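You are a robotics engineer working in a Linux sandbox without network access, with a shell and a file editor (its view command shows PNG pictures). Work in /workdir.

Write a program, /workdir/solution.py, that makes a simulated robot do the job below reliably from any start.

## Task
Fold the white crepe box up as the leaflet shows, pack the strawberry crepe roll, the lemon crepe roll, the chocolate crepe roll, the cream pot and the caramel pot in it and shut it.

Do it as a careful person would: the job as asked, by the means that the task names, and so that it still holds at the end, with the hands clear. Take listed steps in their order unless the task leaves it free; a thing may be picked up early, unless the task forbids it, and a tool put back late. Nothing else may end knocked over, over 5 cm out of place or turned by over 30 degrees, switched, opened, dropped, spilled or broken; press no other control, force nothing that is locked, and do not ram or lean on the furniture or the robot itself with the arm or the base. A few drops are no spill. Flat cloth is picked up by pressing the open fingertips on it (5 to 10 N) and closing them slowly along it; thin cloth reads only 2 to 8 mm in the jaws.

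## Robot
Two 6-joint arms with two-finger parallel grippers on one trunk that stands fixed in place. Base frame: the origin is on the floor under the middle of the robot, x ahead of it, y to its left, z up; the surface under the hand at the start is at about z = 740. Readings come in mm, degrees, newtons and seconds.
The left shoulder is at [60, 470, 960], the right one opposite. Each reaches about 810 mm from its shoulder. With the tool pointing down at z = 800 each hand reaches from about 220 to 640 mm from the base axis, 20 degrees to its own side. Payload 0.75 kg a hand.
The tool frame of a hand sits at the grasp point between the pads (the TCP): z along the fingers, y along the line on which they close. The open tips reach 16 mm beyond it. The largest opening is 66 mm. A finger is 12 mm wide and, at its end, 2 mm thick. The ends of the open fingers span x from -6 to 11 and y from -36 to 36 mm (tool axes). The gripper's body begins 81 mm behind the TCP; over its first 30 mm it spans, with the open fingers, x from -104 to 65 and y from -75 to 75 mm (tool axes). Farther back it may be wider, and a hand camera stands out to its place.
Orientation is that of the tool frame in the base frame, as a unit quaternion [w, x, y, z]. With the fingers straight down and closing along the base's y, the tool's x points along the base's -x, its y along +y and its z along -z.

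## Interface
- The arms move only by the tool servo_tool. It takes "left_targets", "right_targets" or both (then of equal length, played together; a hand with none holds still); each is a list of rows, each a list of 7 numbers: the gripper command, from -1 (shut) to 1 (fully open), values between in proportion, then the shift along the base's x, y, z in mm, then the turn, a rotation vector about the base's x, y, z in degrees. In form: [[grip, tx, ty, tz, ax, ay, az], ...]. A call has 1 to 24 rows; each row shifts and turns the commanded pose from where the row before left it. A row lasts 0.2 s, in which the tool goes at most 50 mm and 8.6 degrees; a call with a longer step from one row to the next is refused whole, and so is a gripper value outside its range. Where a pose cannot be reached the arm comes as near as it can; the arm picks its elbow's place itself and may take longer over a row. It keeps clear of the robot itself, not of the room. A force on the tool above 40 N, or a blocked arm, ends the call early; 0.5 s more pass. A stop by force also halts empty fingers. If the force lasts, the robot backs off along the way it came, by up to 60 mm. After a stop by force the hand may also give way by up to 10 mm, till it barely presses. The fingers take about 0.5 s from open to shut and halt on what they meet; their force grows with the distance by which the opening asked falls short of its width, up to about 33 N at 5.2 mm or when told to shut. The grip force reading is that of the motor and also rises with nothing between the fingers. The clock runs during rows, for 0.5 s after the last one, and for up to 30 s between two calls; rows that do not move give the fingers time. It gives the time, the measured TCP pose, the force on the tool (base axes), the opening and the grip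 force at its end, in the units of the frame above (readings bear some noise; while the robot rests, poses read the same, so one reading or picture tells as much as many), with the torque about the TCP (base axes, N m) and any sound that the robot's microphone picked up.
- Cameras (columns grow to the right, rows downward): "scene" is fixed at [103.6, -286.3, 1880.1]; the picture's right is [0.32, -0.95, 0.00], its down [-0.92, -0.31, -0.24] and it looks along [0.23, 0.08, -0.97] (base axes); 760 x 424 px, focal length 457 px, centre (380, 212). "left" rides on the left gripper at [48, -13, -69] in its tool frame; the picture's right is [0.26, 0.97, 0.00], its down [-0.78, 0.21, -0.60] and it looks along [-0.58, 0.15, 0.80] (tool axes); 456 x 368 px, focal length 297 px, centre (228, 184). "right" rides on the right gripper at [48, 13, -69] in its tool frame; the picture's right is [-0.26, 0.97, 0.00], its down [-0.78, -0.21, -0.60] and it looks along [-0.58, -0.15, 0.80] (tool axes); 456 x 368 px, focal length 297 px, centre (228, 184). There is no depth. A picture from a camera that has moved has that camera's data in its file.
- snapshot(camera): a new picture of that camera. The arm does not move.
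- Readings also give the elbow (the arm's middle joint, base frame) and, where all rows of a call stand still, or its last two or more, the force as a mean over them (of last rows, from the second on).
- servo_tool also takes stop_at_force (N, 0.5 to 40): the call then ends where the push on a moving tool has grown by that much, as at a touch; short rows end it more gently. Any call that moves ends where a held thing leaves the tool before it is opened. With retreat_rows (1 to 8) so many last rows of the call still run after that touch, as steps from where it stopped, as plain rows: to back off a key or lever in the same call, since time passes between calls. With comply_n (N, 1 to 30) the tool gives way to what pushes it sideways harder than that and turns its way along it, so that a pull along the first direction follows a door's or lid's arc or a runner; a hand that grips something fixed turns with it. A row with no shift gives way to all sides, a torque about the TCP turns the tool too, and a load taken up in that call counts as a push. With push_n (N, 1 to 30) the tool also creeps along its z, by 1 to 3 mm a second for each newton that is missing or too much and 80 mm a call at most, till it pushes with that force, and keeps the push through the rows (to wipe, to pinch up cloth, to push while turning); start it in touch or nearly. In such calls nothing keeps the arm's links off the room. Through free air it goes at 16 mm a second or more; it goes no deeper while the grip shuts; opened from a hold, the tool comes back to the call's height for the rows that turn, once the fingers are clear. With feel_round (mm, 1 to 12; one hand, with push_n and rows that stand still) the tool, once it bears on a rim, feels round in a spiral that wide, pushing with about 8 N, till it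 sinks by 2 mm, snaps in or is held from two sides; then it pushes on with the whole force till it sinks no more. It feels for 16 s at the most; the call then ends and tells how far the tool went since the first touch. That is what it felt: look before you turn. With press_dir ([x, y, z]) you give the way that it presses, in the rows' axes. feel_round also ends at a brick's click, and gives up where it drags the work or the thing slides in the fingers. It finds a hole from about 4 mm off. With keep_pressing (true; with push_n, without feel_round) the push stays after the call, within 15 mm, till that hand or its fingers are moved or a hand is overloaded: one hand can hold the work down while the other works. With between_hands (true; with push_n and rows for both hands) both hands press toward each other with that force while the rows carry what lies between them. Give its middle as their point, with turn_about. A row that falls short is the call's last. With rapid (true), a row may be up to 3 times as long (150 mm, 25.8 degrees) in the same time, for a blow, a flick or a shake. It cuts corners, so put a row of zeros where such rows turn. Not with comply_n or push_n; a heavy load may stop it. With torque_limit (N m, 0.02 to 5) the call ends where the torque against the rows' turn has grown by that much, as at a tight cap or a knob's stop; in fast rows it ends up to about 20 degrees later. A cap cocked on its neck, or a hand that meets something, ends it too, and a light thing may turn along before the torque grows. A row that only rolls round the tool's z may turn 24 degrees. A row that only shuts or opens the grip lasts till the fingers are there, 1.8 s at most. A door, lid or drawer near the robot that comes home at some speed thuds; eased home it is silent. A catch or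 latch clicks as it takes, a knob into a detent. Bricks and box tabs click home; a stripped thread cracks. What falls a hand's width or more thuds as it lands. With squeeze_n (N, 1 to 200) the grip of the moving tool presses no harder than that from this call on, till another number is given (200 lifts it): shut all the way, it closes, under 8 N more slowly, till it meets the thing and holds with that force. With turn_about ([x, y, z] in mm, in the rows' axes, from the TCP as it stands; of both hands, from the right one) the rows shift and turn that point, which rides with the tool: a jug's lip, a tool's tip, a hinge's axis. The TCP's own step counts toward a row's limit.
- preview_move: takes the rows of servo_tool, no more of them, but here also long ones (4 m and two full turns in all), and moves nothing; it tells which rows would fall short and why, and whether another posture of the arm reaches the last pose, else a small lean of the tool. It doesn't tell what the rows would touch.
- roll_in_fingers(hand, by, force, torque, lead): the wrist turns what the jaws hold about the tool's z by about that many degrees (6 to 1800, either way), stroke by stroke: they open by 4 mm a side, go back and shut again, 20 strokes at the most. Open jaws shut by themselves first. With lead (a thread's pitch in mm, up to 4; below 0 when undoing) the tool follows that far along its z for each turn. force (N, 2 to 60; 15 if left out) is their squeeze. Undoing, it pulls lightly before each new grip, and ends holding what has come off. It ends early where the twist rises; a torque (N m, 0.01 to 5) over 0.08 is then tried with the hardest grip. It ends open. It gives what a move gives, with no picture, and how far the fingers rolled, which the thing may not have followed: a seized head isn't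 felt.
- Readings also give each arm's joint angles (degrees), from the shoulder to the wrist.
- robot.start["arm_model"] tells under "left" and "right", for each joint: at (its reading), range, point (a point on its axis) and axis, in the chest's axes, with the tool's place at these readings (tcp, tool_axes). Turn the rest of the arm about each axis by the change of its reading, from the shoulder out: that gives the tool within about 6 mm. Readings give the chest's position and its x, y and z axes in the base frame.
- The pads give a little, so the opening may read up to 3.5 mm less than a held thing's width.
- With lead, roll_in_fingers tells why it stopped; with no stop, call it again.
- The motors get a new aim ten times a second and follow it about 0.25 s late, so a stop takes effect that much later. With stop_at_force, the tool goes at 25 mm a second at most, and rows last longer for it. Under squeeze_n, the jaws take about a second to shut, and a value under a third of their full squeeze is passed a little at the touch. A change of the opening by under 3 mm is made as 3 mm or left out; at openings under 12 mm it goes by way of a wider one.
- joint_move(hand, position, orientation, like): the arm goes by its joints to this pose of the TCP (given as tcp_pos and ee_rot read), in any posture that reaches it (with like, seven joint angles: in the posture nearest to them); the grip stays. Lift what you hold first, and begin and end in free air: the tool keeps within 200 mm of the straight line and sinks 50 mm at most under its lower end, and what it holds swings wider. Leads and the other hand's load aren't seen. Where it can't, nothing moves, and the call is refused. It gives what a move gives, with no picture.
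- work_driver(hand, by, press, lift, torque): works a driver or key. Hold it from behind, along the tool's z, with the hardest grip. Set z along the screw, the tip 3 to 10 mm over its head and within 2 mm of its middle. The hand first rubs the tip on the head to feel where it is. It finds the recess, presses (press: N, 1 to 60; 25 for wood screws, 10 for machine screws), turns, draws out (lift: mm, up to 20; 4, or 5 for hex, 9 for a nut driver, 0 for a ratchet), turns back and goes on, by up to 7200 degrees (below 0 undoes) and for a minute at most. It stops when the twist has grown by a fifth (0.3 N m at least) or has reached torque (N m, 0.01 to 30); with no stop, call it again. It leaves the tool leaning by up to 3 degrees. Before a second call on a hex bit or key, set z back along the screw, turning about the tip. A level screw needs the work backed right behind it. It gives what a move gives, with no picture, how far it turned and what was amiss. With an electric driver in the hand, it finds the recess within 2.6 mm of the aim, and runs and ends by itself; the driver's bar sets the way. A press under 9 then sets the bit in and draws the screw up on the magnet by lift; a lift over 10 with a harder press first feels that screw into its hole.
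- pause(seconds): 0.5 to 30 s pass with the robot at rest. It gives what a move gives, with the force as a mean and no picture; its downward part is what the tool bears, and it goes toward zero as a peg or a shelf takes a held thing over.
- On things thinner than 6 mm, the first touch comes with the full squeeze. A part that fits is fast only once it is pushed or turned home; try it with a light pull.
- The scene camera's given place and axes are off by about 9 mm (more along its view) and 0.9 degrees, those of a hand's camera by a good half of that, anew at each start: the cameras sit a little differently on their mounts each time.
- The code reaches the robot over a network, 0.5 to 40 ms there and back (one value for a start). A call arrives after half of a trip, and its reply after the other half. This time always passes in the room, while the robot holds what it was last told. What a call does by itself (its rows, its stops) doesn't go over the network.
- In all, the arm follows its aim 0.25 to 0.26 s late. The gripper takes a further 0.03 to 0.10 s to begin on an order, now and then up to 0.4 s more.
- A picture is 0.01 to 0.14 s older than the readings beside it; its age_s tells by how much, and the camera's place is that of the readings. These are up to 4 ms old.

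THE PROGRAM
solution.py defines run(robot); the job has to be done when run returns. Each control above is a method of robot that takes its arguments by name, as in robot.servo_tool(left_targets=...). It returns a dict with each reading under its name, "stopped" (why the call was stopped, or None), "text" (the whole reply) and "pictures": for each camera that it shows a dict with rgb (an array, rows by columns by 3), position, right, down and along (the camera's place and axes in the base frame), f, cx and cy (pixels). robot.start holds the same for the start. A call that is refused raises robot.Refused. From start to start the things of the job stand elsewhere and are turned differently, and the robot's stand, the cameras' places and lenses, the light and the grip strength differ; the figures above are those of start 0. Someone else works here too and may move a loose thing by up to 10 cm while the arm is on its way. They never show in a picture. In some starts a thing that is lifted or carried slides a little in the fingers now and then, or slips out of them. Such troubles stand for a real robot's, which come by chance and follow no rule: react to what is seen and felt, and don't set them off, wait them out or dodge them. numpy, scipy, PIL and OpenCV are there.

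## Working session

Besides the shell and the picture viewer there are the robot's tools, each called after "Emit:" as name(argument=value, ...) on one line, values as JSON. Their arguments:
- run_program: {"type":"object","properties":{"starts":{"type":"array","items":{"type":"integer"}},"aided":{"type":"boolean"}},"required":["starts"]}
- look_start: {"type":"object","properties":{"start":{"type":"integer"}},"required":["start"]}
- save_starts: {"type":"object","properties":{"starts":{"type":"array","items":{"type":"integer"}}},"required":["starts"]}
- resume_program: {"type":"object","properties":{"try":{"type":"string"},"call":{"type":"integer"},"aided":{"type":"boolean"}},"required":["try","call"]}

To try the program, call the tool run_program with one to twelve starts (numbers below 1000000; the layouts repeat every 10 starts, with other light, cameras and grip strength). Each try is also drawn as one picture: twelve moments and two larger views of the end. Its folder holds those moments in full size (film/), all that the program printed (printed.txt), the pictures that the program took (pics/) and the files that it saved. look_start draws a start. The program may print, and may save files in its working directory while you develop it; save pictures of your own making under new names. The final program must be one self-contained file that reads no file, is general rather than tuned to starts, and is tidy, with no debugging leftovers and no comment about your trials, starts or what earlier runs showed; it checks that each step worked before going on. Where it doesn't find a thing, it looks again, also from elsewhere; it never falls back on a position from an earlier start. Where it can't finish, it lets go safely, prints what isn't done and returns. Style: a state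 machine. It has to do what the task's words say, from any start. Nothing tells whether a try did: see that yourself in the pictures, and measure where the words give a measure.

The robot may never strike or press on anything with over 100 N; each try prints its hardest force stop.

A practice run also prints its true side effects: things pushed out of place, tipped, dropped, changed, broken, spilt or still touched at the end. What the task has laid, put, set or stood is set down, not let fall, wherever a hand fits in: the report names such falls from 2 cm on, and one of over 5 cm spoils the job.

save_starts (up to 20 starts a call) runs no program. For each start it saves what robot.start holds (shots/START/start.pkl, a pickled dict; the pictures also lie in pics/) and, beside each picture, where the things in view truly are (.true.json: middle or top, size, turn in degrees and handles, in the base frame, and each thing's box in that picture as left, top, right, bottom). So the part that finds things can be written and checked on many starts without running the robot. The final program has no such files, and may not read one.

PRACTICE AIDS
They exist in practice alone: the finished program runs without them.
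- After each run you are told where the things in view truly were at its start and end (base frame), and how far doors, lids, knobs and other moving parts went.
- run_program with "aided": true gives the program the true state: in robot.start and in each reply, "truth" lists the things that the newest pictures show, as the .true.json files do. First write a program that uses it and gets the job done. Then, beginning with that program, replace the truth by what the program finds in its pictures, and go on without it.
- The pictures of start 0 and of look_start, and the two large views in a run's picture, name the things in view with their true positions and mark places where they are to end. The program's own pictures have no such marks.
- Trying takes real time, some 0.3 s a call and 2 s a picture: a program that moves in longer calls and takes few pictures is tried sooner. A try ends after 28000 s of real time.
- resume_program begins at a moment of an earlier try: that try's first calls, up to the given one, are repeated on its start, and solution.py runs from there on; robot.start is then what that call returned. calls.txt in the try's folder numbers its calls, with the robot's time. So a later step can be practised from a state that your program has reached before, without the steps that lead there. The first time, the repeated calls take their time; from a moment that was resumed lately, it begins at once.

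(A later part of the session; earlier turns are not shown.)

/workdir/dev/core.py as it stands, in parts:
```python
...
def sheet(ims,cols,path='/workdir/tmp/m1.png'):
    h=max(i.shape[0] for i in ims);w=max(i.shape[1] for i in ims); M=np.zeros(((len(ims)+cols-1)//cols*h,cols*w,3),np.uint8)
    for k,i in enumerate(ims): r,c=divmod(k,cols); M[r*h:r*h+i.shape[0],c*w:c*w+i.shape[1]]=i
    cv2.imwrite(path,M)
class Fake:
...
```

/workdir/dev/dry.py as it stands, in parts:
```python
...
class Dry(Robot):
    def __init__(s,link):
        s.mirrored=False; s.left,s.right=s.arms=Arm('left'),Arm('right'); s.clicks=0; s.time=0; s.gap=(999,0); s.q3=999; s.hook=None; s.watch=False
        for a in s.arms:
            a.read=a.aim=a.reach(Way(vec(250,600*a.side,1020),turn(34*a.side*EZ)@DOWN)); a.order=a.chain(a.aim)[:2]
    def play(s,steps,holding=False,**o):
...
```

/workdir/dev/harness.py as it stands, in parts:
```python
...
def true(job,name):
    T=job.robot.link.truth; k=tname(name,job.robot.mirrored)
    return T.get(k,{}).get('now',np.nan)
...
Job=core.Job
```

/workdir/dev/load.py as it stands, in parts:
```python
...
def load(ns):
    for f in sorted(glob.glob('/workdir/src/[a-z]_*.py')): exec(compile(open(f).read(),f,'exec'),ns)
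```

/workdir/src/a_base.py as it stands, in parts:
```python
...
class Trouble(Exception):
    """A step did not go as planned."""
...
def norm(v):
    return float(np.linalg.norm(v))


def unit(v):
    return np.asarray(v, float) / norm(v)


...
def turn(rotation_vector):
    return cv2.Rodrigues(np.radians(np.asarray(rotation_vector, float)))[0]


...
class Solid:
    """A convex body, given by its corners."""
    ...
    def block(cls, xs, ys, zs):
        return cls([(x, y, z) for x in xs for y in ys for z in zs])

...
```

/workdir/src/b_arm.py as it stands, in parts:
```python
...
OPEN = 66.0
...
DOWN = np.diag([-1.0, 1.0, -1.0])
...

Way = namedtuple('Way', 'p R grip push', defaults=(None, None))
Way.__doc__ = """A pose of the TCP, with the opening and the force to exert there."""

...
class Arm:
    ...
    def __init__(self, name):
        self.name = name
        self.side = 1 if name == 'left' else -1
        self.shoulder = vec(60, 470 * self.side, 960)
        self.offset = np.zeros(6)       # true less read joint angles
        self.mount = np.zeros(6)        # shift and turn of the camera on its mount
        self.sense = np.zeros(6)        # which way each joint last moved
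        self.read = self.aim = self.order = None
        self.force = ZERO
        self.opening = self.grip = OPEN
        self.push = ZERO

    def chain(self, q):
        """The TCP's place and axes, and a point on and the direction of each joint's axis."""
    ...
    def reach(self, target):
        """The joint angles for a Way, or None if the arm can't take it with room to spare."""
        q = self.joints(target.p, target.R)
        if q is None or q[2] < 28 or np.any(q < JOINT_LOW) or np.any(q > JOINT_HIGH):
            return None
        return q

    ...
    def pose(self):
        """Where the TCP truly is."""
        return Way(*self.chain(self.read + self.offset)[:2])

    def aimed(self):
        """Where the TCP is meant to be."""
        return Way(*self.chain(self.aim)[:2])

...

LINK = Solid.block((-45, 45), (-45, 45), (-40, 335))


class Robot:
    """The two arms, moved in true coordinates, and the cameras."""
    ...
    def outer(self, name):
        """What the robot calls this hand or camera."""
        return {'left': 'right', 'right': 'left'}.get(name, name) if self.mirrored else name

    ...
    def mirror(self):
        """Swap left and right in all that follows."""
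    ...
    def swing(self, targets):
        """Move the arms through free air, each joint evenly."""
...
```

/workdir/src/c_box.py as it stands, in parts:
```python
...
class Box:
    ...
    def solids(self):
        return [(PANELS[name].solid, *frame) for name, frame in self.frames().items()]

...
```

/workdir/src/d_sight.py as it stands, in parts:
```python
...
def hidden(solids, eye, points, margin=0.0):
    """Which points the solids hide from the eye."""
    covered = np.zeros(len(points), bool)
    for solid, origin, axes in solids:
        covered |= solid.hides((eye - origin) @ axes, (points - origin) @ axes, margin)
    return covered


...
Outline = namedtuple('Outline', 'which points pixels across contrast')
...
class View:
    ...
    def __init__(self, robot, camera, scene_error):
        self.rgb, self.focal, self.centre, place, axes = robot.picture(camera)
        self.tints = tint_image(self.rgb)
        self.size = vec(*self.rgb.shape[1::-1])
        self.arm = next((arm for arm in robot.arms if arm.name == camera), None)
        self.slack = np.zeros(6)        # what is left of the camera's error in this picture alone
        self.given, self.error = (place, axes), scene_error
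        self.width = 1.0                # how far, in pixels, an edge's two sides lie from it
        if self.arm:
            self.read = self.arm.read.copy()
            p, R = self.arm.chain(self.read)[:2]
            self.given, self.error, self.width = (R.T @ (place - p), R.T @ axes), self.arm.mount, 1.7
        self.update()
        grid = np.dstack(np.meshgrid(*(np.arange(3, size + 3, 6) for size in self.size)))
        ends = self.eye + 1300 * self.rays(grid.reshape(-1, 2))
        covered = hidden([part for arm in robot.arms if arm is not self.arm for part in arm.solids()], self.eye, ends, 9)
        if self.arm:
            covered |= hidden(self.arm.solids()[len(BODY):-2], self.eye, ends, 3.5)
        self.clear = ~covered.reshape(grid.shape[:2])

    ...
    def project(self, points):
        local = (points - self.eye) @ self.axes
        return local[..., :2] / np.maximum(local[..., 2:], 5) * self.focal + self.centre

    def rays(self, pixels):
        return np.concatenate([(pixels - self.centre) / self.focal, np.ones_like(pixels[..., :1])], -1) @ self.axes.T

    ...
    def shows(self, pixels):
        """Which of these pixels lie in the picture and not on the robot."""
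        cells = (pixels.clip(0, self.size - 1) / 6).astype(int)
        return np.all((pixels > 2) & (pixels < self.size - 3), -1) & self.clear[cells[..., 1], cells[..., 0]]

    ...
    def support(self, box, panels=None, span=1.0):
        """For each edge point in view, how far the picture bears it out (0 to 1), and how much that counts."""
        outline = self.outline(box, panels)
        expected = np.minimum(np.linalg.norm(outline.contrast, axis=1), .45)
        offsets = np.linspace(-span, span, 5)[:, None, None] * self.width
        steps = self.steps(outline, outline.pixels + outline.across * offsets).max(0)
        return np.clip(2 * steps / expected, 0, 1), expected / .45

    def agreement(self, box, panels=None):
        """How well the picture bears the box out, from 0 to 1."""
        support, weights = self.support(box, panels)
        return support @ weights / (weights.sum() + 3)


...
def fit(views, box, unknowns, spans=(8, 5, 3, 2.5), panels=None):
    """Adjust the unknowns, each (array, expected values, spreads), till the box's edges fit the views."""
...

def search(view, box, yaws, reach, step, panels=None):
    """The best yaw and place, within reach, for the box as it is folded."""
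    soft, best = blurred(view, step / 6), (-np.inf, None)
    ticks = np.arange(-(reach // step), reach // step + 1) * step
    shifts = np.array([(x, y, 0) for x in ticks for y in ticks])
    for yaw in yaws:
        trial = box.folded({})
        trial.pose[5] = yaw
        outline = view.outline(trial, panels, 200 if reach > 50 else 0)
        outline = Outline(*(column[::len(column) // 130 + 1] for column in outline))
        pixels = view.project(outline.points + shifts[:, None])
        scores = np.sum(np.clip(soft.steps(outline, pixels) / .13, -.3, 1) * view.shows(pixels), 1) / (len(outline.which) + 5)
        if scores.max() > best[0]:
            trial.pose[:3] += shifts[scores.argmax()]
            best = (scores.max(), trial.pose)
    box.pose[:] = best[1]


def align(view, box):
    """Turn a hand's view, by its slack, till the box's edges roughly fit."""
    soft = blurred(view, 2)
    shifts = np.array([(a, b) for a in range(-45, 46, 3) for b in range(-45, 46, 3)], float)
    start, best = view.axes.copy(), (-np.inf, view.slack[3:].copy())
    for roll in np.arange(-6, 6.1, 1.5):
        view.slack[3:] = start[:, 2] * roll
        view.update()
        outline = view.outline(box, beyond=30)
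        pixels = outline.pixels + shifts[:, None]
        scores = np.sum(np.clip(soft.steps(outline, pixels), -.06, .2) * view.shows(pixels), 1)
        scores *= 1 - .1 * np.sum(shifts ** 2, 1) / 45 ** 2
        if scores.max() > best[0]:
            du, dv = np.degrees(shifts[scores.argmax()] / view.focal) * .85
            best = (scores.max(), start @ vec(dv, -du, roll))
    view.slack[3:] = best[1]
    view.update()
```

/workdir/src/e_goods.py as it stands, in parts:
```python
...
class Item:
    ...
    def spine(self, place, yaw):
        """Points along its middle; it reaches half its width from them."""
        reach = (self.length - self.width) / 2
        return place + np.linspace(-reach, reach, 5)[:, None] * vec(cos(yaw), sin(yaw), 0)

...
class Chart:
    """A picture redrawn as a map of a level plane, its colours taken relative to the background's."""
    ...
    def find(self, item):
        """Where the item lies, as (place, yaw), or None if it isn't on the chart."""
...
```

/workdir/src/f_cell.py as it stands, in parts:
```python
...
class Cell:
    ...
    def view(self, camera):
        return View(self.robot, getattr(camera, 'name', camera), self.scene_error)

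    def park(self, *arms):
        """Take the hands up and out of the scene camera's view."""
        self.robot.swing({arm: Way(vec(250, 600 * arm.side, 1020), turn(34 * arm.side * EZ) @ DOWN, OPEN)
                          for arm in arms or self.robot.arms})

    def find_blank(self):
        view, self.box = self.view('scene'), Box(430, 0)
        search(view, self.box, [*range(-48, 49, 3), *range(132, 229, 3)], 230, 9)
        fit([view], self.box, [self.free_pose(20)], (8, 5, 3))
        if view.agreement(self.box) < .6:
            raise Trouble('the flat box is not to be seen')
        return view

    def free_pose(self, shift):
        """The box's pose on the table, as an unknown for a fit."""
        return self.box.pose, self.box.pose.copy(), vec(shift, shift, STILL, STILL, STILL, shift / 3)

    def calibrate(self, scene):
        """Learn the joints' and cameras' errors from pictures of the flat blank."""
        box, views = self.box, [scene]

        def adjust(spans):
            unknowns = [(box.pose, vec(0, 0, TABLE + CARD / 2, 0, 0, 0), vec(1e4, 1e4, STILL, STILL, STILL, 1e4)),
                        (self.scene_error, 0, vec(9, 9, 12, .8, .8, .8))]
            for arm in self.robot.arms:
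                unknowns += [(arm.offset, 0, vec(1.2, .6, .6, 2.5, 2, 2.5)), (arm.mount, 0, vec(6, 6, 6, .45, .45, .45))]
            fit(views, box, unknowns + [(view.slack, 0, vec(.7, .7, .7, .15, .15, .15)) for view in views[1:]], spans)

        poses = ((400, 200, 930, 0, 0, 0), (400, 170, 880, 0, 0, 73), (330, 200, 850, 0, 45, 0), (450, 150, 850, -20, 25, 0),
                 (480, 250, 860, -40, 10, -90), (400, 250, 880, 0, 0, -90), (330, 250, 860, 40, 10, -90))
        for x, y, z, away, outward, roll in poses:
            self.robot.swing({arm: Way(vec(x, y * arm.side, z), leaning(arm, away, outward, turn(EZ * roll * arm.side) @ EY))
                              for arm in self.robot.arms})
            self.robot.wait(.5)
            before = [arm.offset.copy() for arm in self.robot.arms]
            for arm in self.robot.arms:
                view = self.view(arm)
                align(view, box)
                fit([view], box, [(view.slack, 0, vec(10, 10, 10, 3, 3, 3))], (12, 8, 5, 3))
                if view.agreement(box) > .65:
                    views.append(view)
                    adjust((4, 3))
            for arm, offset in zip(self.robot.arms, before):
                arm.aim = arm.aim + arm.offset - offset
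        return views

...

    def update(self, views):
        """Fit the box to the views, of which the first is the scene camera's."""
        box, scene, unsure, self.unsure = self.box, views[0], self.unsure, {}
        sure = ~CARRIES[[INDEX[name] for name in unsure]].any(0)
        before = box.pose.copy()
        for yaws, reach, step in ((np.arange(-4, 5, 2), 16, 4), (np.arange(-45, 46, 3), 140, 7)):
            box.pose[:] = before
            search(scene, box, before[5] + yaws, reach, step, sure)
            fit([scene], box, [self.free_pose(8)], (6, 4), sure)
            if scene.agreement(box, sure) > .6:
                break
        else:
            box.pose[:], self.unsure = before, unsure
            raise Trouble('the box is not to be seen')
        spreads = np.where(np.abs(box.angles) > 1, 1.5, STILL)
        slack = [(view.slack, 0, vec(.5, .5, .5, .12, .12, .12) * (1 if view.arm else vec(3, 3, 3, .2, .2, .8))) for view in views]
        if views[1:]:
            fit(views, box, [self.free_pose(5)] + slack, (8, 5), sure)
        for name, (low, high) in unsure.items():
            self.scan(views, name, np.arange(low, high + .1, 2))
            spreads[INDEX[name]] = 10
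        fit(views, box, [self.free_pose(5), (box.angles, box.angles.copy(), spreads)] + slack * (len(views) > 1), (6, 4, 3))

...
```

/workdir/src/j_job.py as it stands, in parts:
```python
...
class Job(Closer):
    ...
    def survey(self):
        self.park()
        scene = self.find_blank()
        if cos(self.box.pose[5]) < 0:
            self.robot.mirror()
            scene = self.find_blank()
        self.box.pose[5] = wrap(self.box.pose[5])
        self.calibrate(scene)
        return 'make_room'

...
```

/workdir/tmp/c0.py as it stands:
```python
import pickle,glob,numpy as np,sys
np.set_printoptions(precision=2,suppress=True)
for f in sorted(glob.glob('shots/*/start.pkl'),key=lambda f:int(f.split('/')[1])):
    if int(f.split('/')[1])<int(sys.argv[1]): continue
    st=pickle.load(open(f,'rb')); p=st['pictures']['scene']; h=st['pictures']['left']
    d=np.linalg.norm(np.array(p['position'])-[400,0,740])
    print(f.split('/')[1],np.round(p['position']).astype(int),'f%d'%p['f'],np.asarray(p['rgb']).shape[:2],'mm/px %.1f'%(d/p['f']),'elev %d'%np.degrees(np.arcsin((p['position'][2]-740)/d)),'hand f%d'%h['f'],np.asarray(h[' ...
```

Emit:
save_starts(starts=[20,21,22,23,24,25,26,27,28,29,30,31,32,33,34,35,36,37,38,39])

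```text
shots/20: start.pkl, pics/000_scene.true.json, pics/000_right.true.json, pics/000_left.true.json
shots/21: start.pkl, pics/000_scene.true.json, pics/000_right.true.json, pics/000_left.true.json
shots/22: start.pkl, pics/000_scene.true.json, pics/000_right.true.json, pics/000_left.true.json
shots/23: start.pkl, pics/000_scene.true.json, pics/000_right.true.json, pics/000_left.true.json
shots/24: start.pkl, pics/000_scene.true.json, pics/000_right.true.json, pics/000_left.true.json
shots/25: start.pkl, pics/000_scene.true.json, pics/000_right.true.json, pics/000_left.true.json
shots/26: start.pkl, pics/000_scene.true.json, pics/000_right.true.json, pics/000_left.true.json
shots/27: start.pkl, pics/000_scene.true.json, pics/000_right.true.json, pics/000_left.true.json
shots/28: start.pkl, pics/000_scene.true.json, pics/000_right.true.json, pics/000_left.true.json
shots/29: start.pkl, pics/000_scene.true.json, pics/000_right.true.json, pics/000_left.true.json
shots/30: start.pkl, pics/000_scene.true.json, pics/000_right.true.json, pics/000_left.true.json
shots/31: start.pkl, pics/000_scene.true.json, pics/000_right.true.json, pics/000_left.true.json
shots/32: start.pkl, pics/000_scene.true.json, pics/000_right.true.json, pics/000_left.true.json
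shots/33: start.pkl, pics/000_scene.true.json, pics/000_right.true.json, pics/000_left.true.json
shots/34: start.pkl, pics/000_scene.true.json, pics/000_right.true.json, pics/000_left.true.json
shots/35: start.pkl, pics/000_scene.true.json, pics/000_right.true.json, pics/000_left.true.json
shots/36: start.pkl, pics/000_scene.true.json, pics/000_right.true.json, pics/000_left.true.json
shots/37: start.pkl, pics/000_scene.true.json, pics/000_right.true.json, pics/000_left.true.json
shots/38: start.pkl, pics/000_scene.true.json, pics/000_right.true.json, pics/000_left.true.json
shots/39: start.pkl, pics/000_scene.true.json, pics/000_right.true.json, pics/000_left.true.json
```

```bash
cd /workdir; python3 tmp/c0.py 20
```

```text
20 [ 146 -294 1890] f415 (424, 760) mm/px 2.9 elev 71 hand f296 (368, 456)
21 [ 260  198 1801] f374 (424, 760) mm/px 2.9 elev 77 hand f296 (368, 456)
22 [   7 -330 2175] f582 (424, 760) mm/px 2.6 elev 70 hand f296 (368, 456)
23 [ 242  293 1830] f368 (424, 760) mm/px 3.1 elev 73 hand f296 (368, 456)
24 [ 213  -45 1844] f541 (424, 760) mm/px 2.1 elev 80 hand f296 (368, 456)
25 [ 102    3 1880] f516 (424, 760) mm/px 2.3 elev 75 hand f296 (368, 456)
26 [ 208 -232 1849] f502 (424, 760) mm/px 2.3 elev 74 hand f296 (368, 456)
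27 [-662 -999 1892] f582 (424, 760) mm/px 3.2 elev 38 hand f296 (368, 456)
28 [ -46  205 2139] f582 (424, 760) mm/px 2.5 elev 70 hand f296 (368, 456)
29 [ 152 -283 1844] f582 (424, 760) mm/px 2.0 elev 71 hand f296 (368, 456)
30 [ 126  763 1560] f407 (424, 760) mm/px 2.8 elev 45 hand f296 (368, 456)
31 [ 254 -136 1830] f582 (424, 760) mm/px 1.9 elev 79 hand f296 (368, 456)
32 [  45  -99 2217] f582 (424, 760) mm/px 2.6 elev 75 hand f296 (368, 456)
33 [ 217 -230 1855] f438 (424, 760) mm/px 2.6 elev 75 hand f296 (368, 456)
34 [  93  -93 2171] f582 (424, 760) mm/px 2.5 elev 77 hand f296 (368, 456)
35 [ 123 -134 1955] f574 (424, 760) mm/px 2.2 elev 75 hand f296 (368, 456)
36 [-243  691 2299] f582 (424, 760) mm/px 3.1 elev 58 hand f296 (368, 456)
37 [ 162 -798 1448] f428 (424, 760) mm/px 2.6 elev 40 hand f296 (368, 456)
38 [  15 -103 1781] f514 (424, 760) mm/px 2.2 elev 69 hand f296 (368, 456)
39 [ 127   49 1869] f505 (424, 760) mm/px 2.3 elev 76 hand f296 (368, 456)
```

```bash
cd /workdir; cat > tmp/t0.py <<'E'
import sys; sys.path.insert(0,'/workdir/dev')
from harness import *
I=[]
for n in (16,19,27,30,36,37):
    st=pickle.load(open(f'shots/{n}/start.pkl','rb')); j=Job(Fake(st))
    try: j.find_blank()
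    except Trouble as e: pass
    v=j.view('scene'); print(j.box.pose,v.agreement(j.box)); im=v.rgb[:,:,::-1].copy()
    for a in j.robot.arms:
        q=a.reach(Way(vec(250,600*a.side,1020),turn(34*a.side*EZ)@DOWN))
        for s,o,A in a.solids(q,66): cv2.polylines(im,[cv2.convexHull(v.project(o+s.corners@A.T).astype(np.int32))],True,(0,255,0))
    I.append(im)
sheet(I,2)
E
python3 -W ignore tmp/t0.py
```

```text
[455.2  20.9 741.6  -0.    0.   -6.6] 0.9461833795512299
[368.5  94.5 741.6   0.    0.  -28.3] 0.9158916921805513
[435.6 145.9 741.6   0.    0.   -0.8] 0.6514404478463511
[393.6 153.4 741.6  -0.   -0.   -0.5] 0.7947692973784405
[430.8  47.1 741.6   0.   -0.   -6. ] 0.8616315695864522
[385.1 128.5 741.6   0.   -0.    2.8] 0.8948982599438755
```

View /workdir/tmp/m1.png

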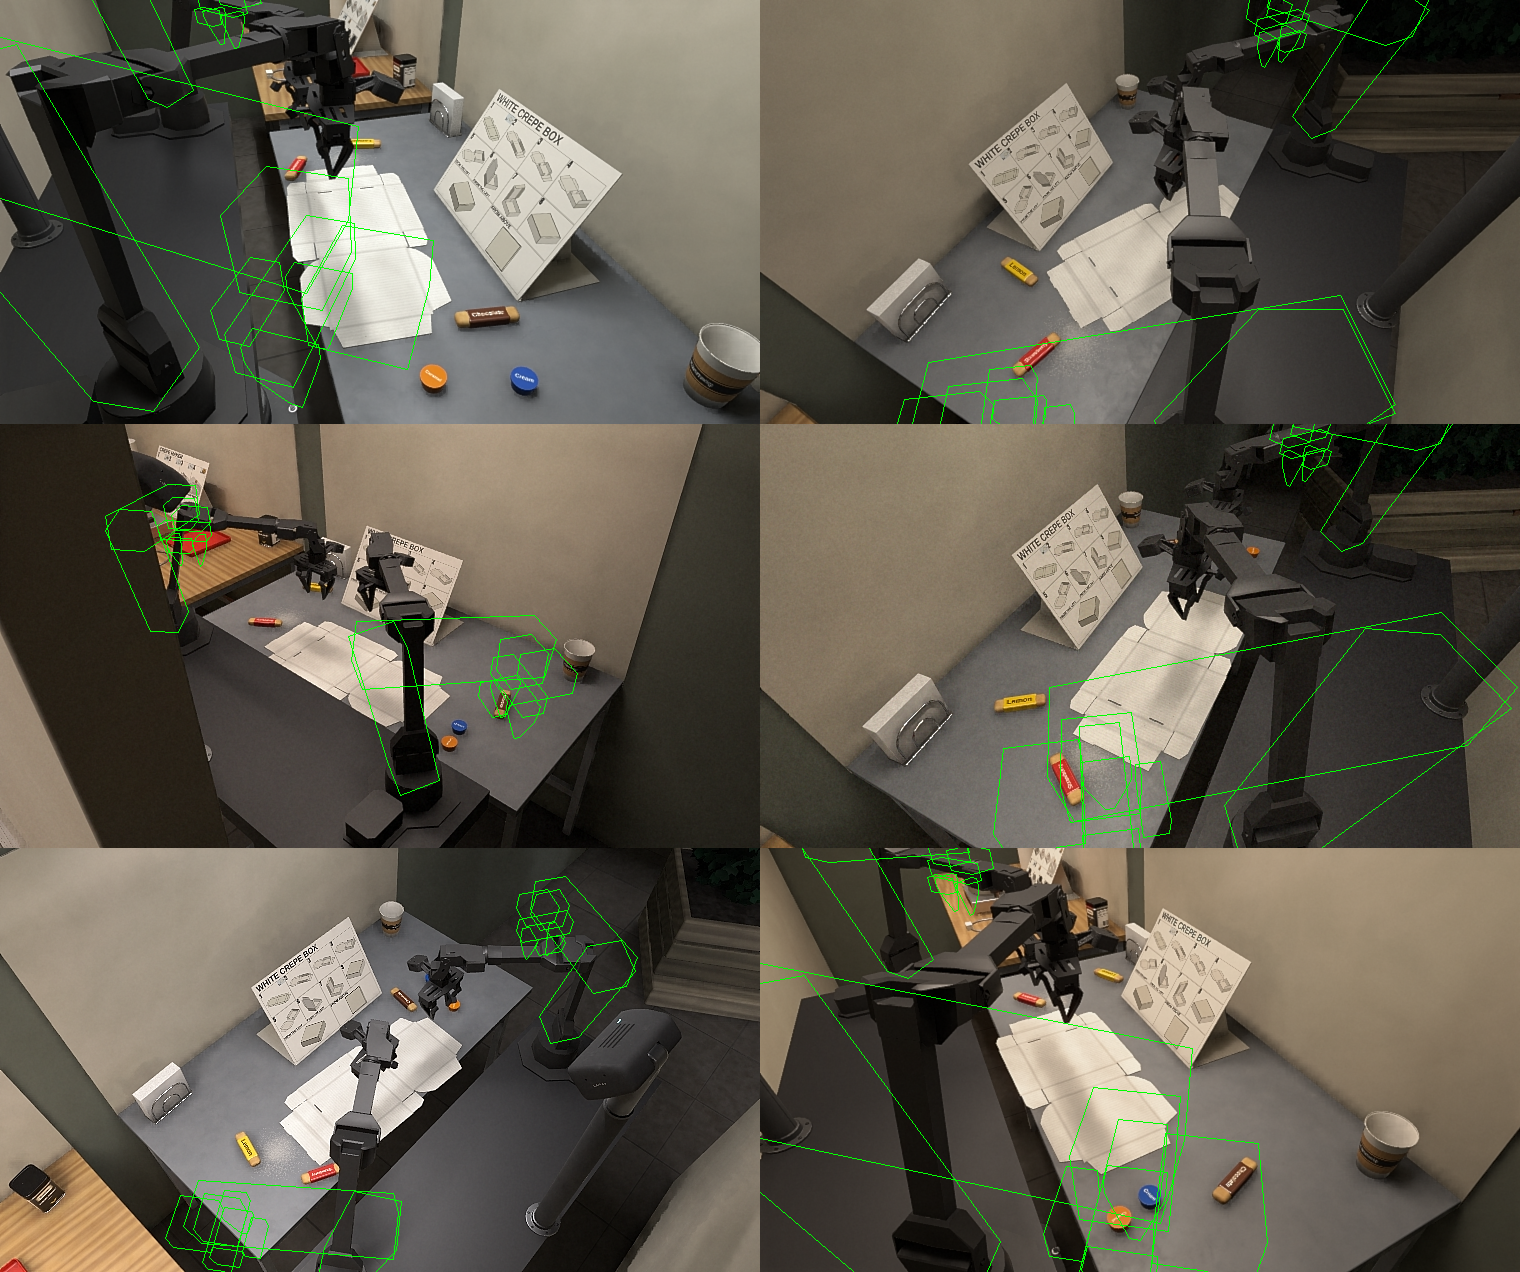

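```bash
cd /workdir; cat > tmp/t1.py <<'E'
import sys; sys.path.insert(0,'/workdir/dev')
from harness import *
def V(n):
    st=pickle.load(open(f'shots/{n}/start.pkl','rb')); return Job(Fake(st)).view('scene')
def tri(obs):
    A=np.zeros((3,3));b=np.zeros(3)
    for n,px in obs:
        v=V(n); d=unit(v.rays(vec(*px))); M=np.eye(3)-np.outer(d,d); A+=M; b+=M@v.eye
    return np.linalg.solve(A,b)
print('right front corner',tri([(15,(400,316)),(27,(489,369))]))
print('pole foot',tri([(15,(225,256)),(36,(483,355)),(16,(35,232)),(30,(692,283))]))
I=[]
plate=Solid.block((-280,185),(-575,575),(790,830))
bases=[Solid([(60+r*cos(a),470*s+r*sin(a),z) for a in range(0,360,45) for r,z in((85,830),(55,990))]) for s in(1,-1)]
for n in (8,15,27,36,16,22):
    v=V(n); im=(255*(v.rgb[:,:,::-1]/255)**.6).astype(np.uint8)
    for s in [plate]+bases: cv2.polylines(im,[cv2.convexHull(v.project(s.corners).astype(np.int32))],True,(0,255,0))
    I.append(im)
sheet(I,2)
E
python3 -W ignore tmp/t1.py
```

```text
right front corner [ 151.2 -625.4  851.6]
pole foot [-182.3   37.3  823.8]
```

View /workdir/tmp/m1.png

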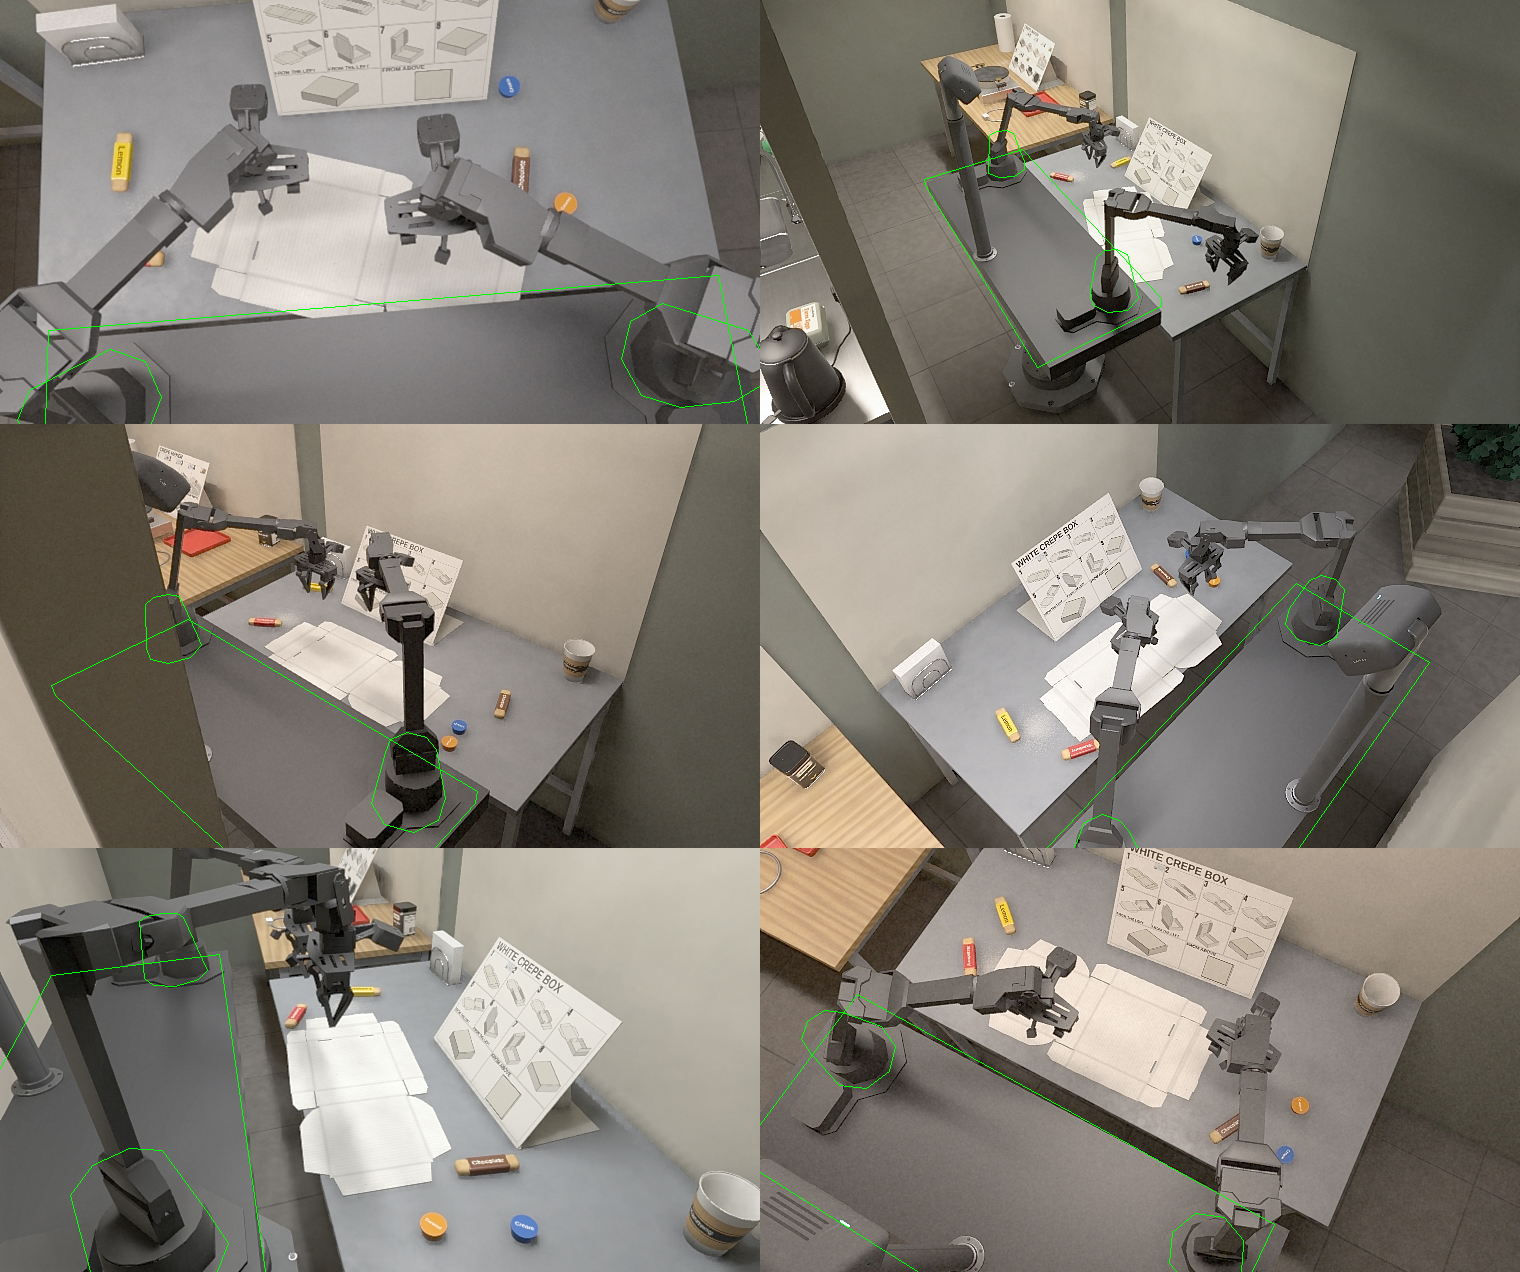

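```bash
cd /workdir; python3 - <<'E'
s=open('src/b_arm.py').read()
s=s.replace("\n\nLINK = Solid.block((-45, 45), (-45, 45), (-40, 335))\n","")
s=s.replace("""
Way = namedtuple""","""LINK = Solid.block((-32, 32), (-32, 32), (-30, 335))
STAND = [(solid, ZERO, np.eye(3)) for solid in [Solid.block((-280, 178), (-600, 600), (790, 830))] + [
    Solid([(60 + radius * cos(angle), y + radius * sin(angle), z) for angle in range(0, 360, 60)
           for radius, z in ((85, 830), (55, 990))]) for y in (470, -470)]]

Way = namedtuple""",1)
s=s.replace("        self.read = self.aim = self.order = None\n","        self.read = self.aim = self.order = self.rest = None\n")
open('src/b_arm.py','w').write(s)

s=open('src/d_sight.py').read()
s=s.replace("""        ends = self.eye + 1300 * self.rays(grid.reshape(-1, 2))
        covered = hidden([part for arm in robot.arms if arm is not self.arm for part in arm.solids()], self.eye, ends, 9)
""","""        ends = self.eye + 4000 * self.rays(grid.reshape(-1, 2))
        covered = hidden(sum((arm.solids() for arm in robot.arms if arm is not self.arm), STAND), self.eye, ends, 9)
""")
s=s.replace("""        support, weights = self.support(box, panels)
        return support @ weights / (weights.sum() + 3)
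""","""        support, weights = self.support(box, panels)
        return support @ weights / (weights.sum() + 2)
""")
s=s.replace("""    shifts = np.array([(a, b) for a in range(-45, 46, 3) for b in range(-45, 46, 3)], float)
""","""    shifts = np.array(list(product(range(-reach, reach + 1, 3), repeat=2)), float)
""").replace("def align(view, box):","def align(view, box, reach):").replace("np.sum(shifts ** 2, 1) / 45 ** 2","np.sum(shifts ** 2, 1) / reach ** 2")
s=s.replace('''"""Turn a hand's view, by its slack, till the box's edges roughly fit."""''','''"""Turn a hand's view, by its slack and within reach pixels, till the box's edges roughly fit."""''')
s=s.replace("""        outline = view.outline(box, beyond=30)
""","""        outline = thinned(view.outline(box, beyond=reach))
""").replace("""        outline = view.outline(trial, panels, 200 if reach > 50 else 0)
        outline = Outline(*(column[::len(column) // 130 + 1] for column in outline))
""","""        outline = thinned(view.outline(trial, panels, 200 if reach > 50 else 0))
""").replace("def search(view,",'''def thinned(outline, most=130):
    return Outline(*(column[np.linspace(0, len(column) - 1, min(most, len(column))).astype(int)] for column in outline))


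def search(view,''')
open('src/d_sight.py','w').write(s)

s=open('src/f_cell.py').read()
a=s.index('    def park('); b=s.index('    def find_blank')
s=s[:a]+'''    def choose_rests(self):
        """Find for each arm the pose in which it hides least of the table from the scene camera."""
        eye = self.view('scene').eye
        spots = np.array([(x, y, TABLE) for x in range(260, 720, 30) for y in range(-600, 601, 30)])
        weights = np.where((spots[:, 0] < 560) & (np.abs(spots[:, 1]) < 400), 3, 1)
        for arm in self.robot.arms:
            def cost(rest):
                return weights @ hidden(arm.solids(arm.reach(rest)), eye, spots, 9) + norm(rest.p - vec(400, 0, 850)) / 20

            turns = [turn(angle * arm.side * EZ) for angle in range(-90, 46, 15)]
            arm.rest = min((Way(arm.shoulder + R @ vec(radius, 0, height), R @ DOWN, OPEN)
                            for R in turns for radius, height in ((230, 60), (160, 20), (200, 150))), key=cost)

    def park(self, *arms):
        """Take the hands up and out of the scene camera's view."""
        away = {arm: arm.rest for arm in arms or self.robot.arms if norm(arm.aimed().p - arm.rest.p) > 15}
        if away:
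            self.robot.swing(away)

'''+s[b:]
s=s.replace("poses = ((400, 200, 930, 0, 0, 0),","poses = ((370, 190, 980, 0, 0, 0),")
s=s.replace("align(view, box)","align(view, box, 72 if len(views) < 3 else 45)")
s=s.replace("""        before = box.pose.copy()
        for yaws, reach, step in ((np.arange(-4, 5, 2), 16, 4), (np.arange(-45, 46, 3), 140, 7)):
            box.pose[:] = before
            search(scene, box, before[5] + yaws, reach, step, sure)
            fit([scene], box, [self.free_pose(8)], (6, 4), sure)
            if scene.agreement(box, sure) > .6:
                break
        else:
            box.pose[:], self.unsure = before, unsure
            raise Trouble('the box is not to be seen')
""","""        if len(scene.outline(box, sure).which) > 45 or len(views) == 1:
            self.locate(scene, sure)
        self.unsure = {}
""").replace("box, scene, unsure, self.unsure = self.box, views[0], self.unsure, {}","box, scene, unsure = self.box, views[0], self.unsure")
s=s.replace("    def update(self, views):",'''    def locate(self, scene, panels):
        """Find the box by these panels, near where it was or else farther off."""
        box, before = self.box, self.box.pose.copy()
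        for yaws, reach, step in ((np.arange(-4, 5, 2), 16, 4), (np.arange(-45, 46, 3), 140, 7)):
            search(scene, box, before[5] + yaws, reach, step, panels)
            fit([scene], box, [self.free_pose(8)], (6, 4), panels)
            if scene.agreement(box, panels) > .6:
                return
            box.pose[:] = before
        raise Trouble('the box is not to be seen')

    def update(self, views):''')
open('src/f_cell.py','w').write(s)
s=open('src/j_job.py').read()
s=s.replace("""        self.park()
        scene = self.find_blank()
        if cos(self.box.pose[5]) < 0:
            self.robot.mirror()
""","""        self.choose_rests()
        self.park()
        scene = self.find_blank()
        if cos(self.box.pose[5]) < 0:
            self.robot.mirror()
            self.choose_rests()
""")
open('src/j_job.py','w').write(s)
s=open('dev/dry.py').read()
s=s.replace("a.order=a.chain(a.aim)[:2]","a.order=a.chain(a.aim)[:2]; a.rest=a.aimed()")
open('dev/dry.py','w').write(s)
E
cat > tmp/t2.py <<'E'
import sys; sys.path.insert(0,'/workdir/dev')
from harness import *
import json
for n in range(40):
    st=pickle.load(open(f'shots/{n}/start.pkl','rb')); j=Job(Fake(st)); j.choose_rests(); v=j.view('scene')
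    spots=np.array([(x,y,TABLE) for x in range(260,720,30) for y in range(-600,601,30)]); inner=(spots[:,0]<560)&(np.abs(spots[:,1])<400)
    h=hidden(sum((a.solids(a.reach(a.rest)) for a in j.robot.arms),STAND),v.eye,spots,9)
    T={t['name']:t for t in json.load(open(f'shots/{n}/pics/000_scene.true.json'))['things']} if 0 else None
    T=json.load(open(f'shots/{n}/pics/000_scene.true.json')); T=T if isinstance(T,list) else next(x for x in T.values() if isinstance(x,list)); T={t['name']:t for t in T}
    ch=Chart(v,vec(540,0,TABLE+12),(360,720),3); out=[]
    for it in j.items:
        f=ch.find(it); t=T.get(it.name)
        if t is None: out.append('-' if f is None else '?%.2f'%ch.score); continue
        c=np.array(t.get('centre') or t.get('middle')); vis=v.shows(v.project(it.spine(c,t['yaw']))).mean()
        out.append(('hid' if vis<.7 else 'MISS%.2f'%ch.score) if f is None else '%d'%norm((f[0]-c)[:2])+('' if ch.score>.6 else '(%.2f)'%ch.score))
    print(n,[a.rest.p.round().astype(int).tolist() for a in j.robot.arms] if h.mean()>.04 else '','hid %d%% %d%%'%(100*h[inner].mean(),100*h.mean()),*out,end=' | ' if h.mean()<=.04 else '\n')
E
time python3 -W ignore tmp/t2.py
```

```text
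0  hid 0% 0% hid 16 5 11 14 | 1  hid 0% 0% 16 17 30 23 hid | 2  hid 0% 0% 15 21 10 11 10 | 3  hid 0% 0% 13 11 7 hid 12 | 4  hid 0% 0% 22 18 19 hid 19 | 5  hid 0% 0% hid 1 1174 hid 4 | 6  hid 0% 0% hid 9 1013(0.53) 10 hid | 7  hid 0% 0% 3(0.56) 7 13 hid hid | 8  hid 0% 0% hid 8 991(0.51) 13 hid | 9  hid 0% 0% hid 428(0.48) 954(0.53) hid 9 | 10  hid 0% 0% hid hid 3 8(0.44) - | 11  hid 0% 0% hid 22 21 17 19 | 12  hid 0% 0% hid 8 1054(0.53) 25 19 | 13  hid 0% 0% hid 3 14 15 16 | 14  hid 0% 0% 16(0.59) 7 1098(0.56) 3 1 | 15 [[175, 271, 1020], [140, -331, 980]] hid 37% 15% 60 55 33 27 -
16  hid 0% 0% 24 39(0.46) 13 10 9 | 17  hid 0% 0% hid 29 1111(0.50) 12 18 | 18  hid 0% 0% hid 2 953(0.51) 8 hid | 19  hid 0% 0% 7 8 437(0.59) hid - | 20  hid 0% 0% hid 20 15 18 16 | 21  hid 0% 0% 13 14 12 20 hid | 22  hid 0% 0% hid 3 372 13 12 | 23  hid 0% 0% 9 8 23 hid hid | 24  hid 0% 0% hid 11 1113(0.54) 12 5 | 25  hid 0% 0% hid 24 1153(0.51) hid 38 | 26  hid 0% 0% hid 20 12(0.57) 4 7 | 27 [[223, 307, 1020], [259, -355, 1020]] hid 31% 23% 49 291(0.46) 35 46 41
28  hid 0% 0% hid 14 958(0.58) 21 hid | 29  hid 0% 0% hid 22 12 15 16 | 30  hid 0% 0% 4 1 336(0.48) hid hid | 31  hid 0% 0% 11 10 24 hid 26 | 32  hid 0% 0% 19 18 1017(0.53) hid 5 | 33  hid 0% 0% 16 hid 8 7 6 | 34  hid 0% 0% hid 22 14 17 19 | 35  hid 0% 0% hid 29 29 29 29 | 36  hid 3% 2% 25 14 21 - hid | 37  hid 0% 0% hid 5 19 18 14 | 38  hid 0% 0% 14 hid 939 hid hid | 39  hid 0% 0% 11 11 985(0.58) hid 16 | 
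real	0m57.324s
user	0m56.425s
sys	0m0.255s
```

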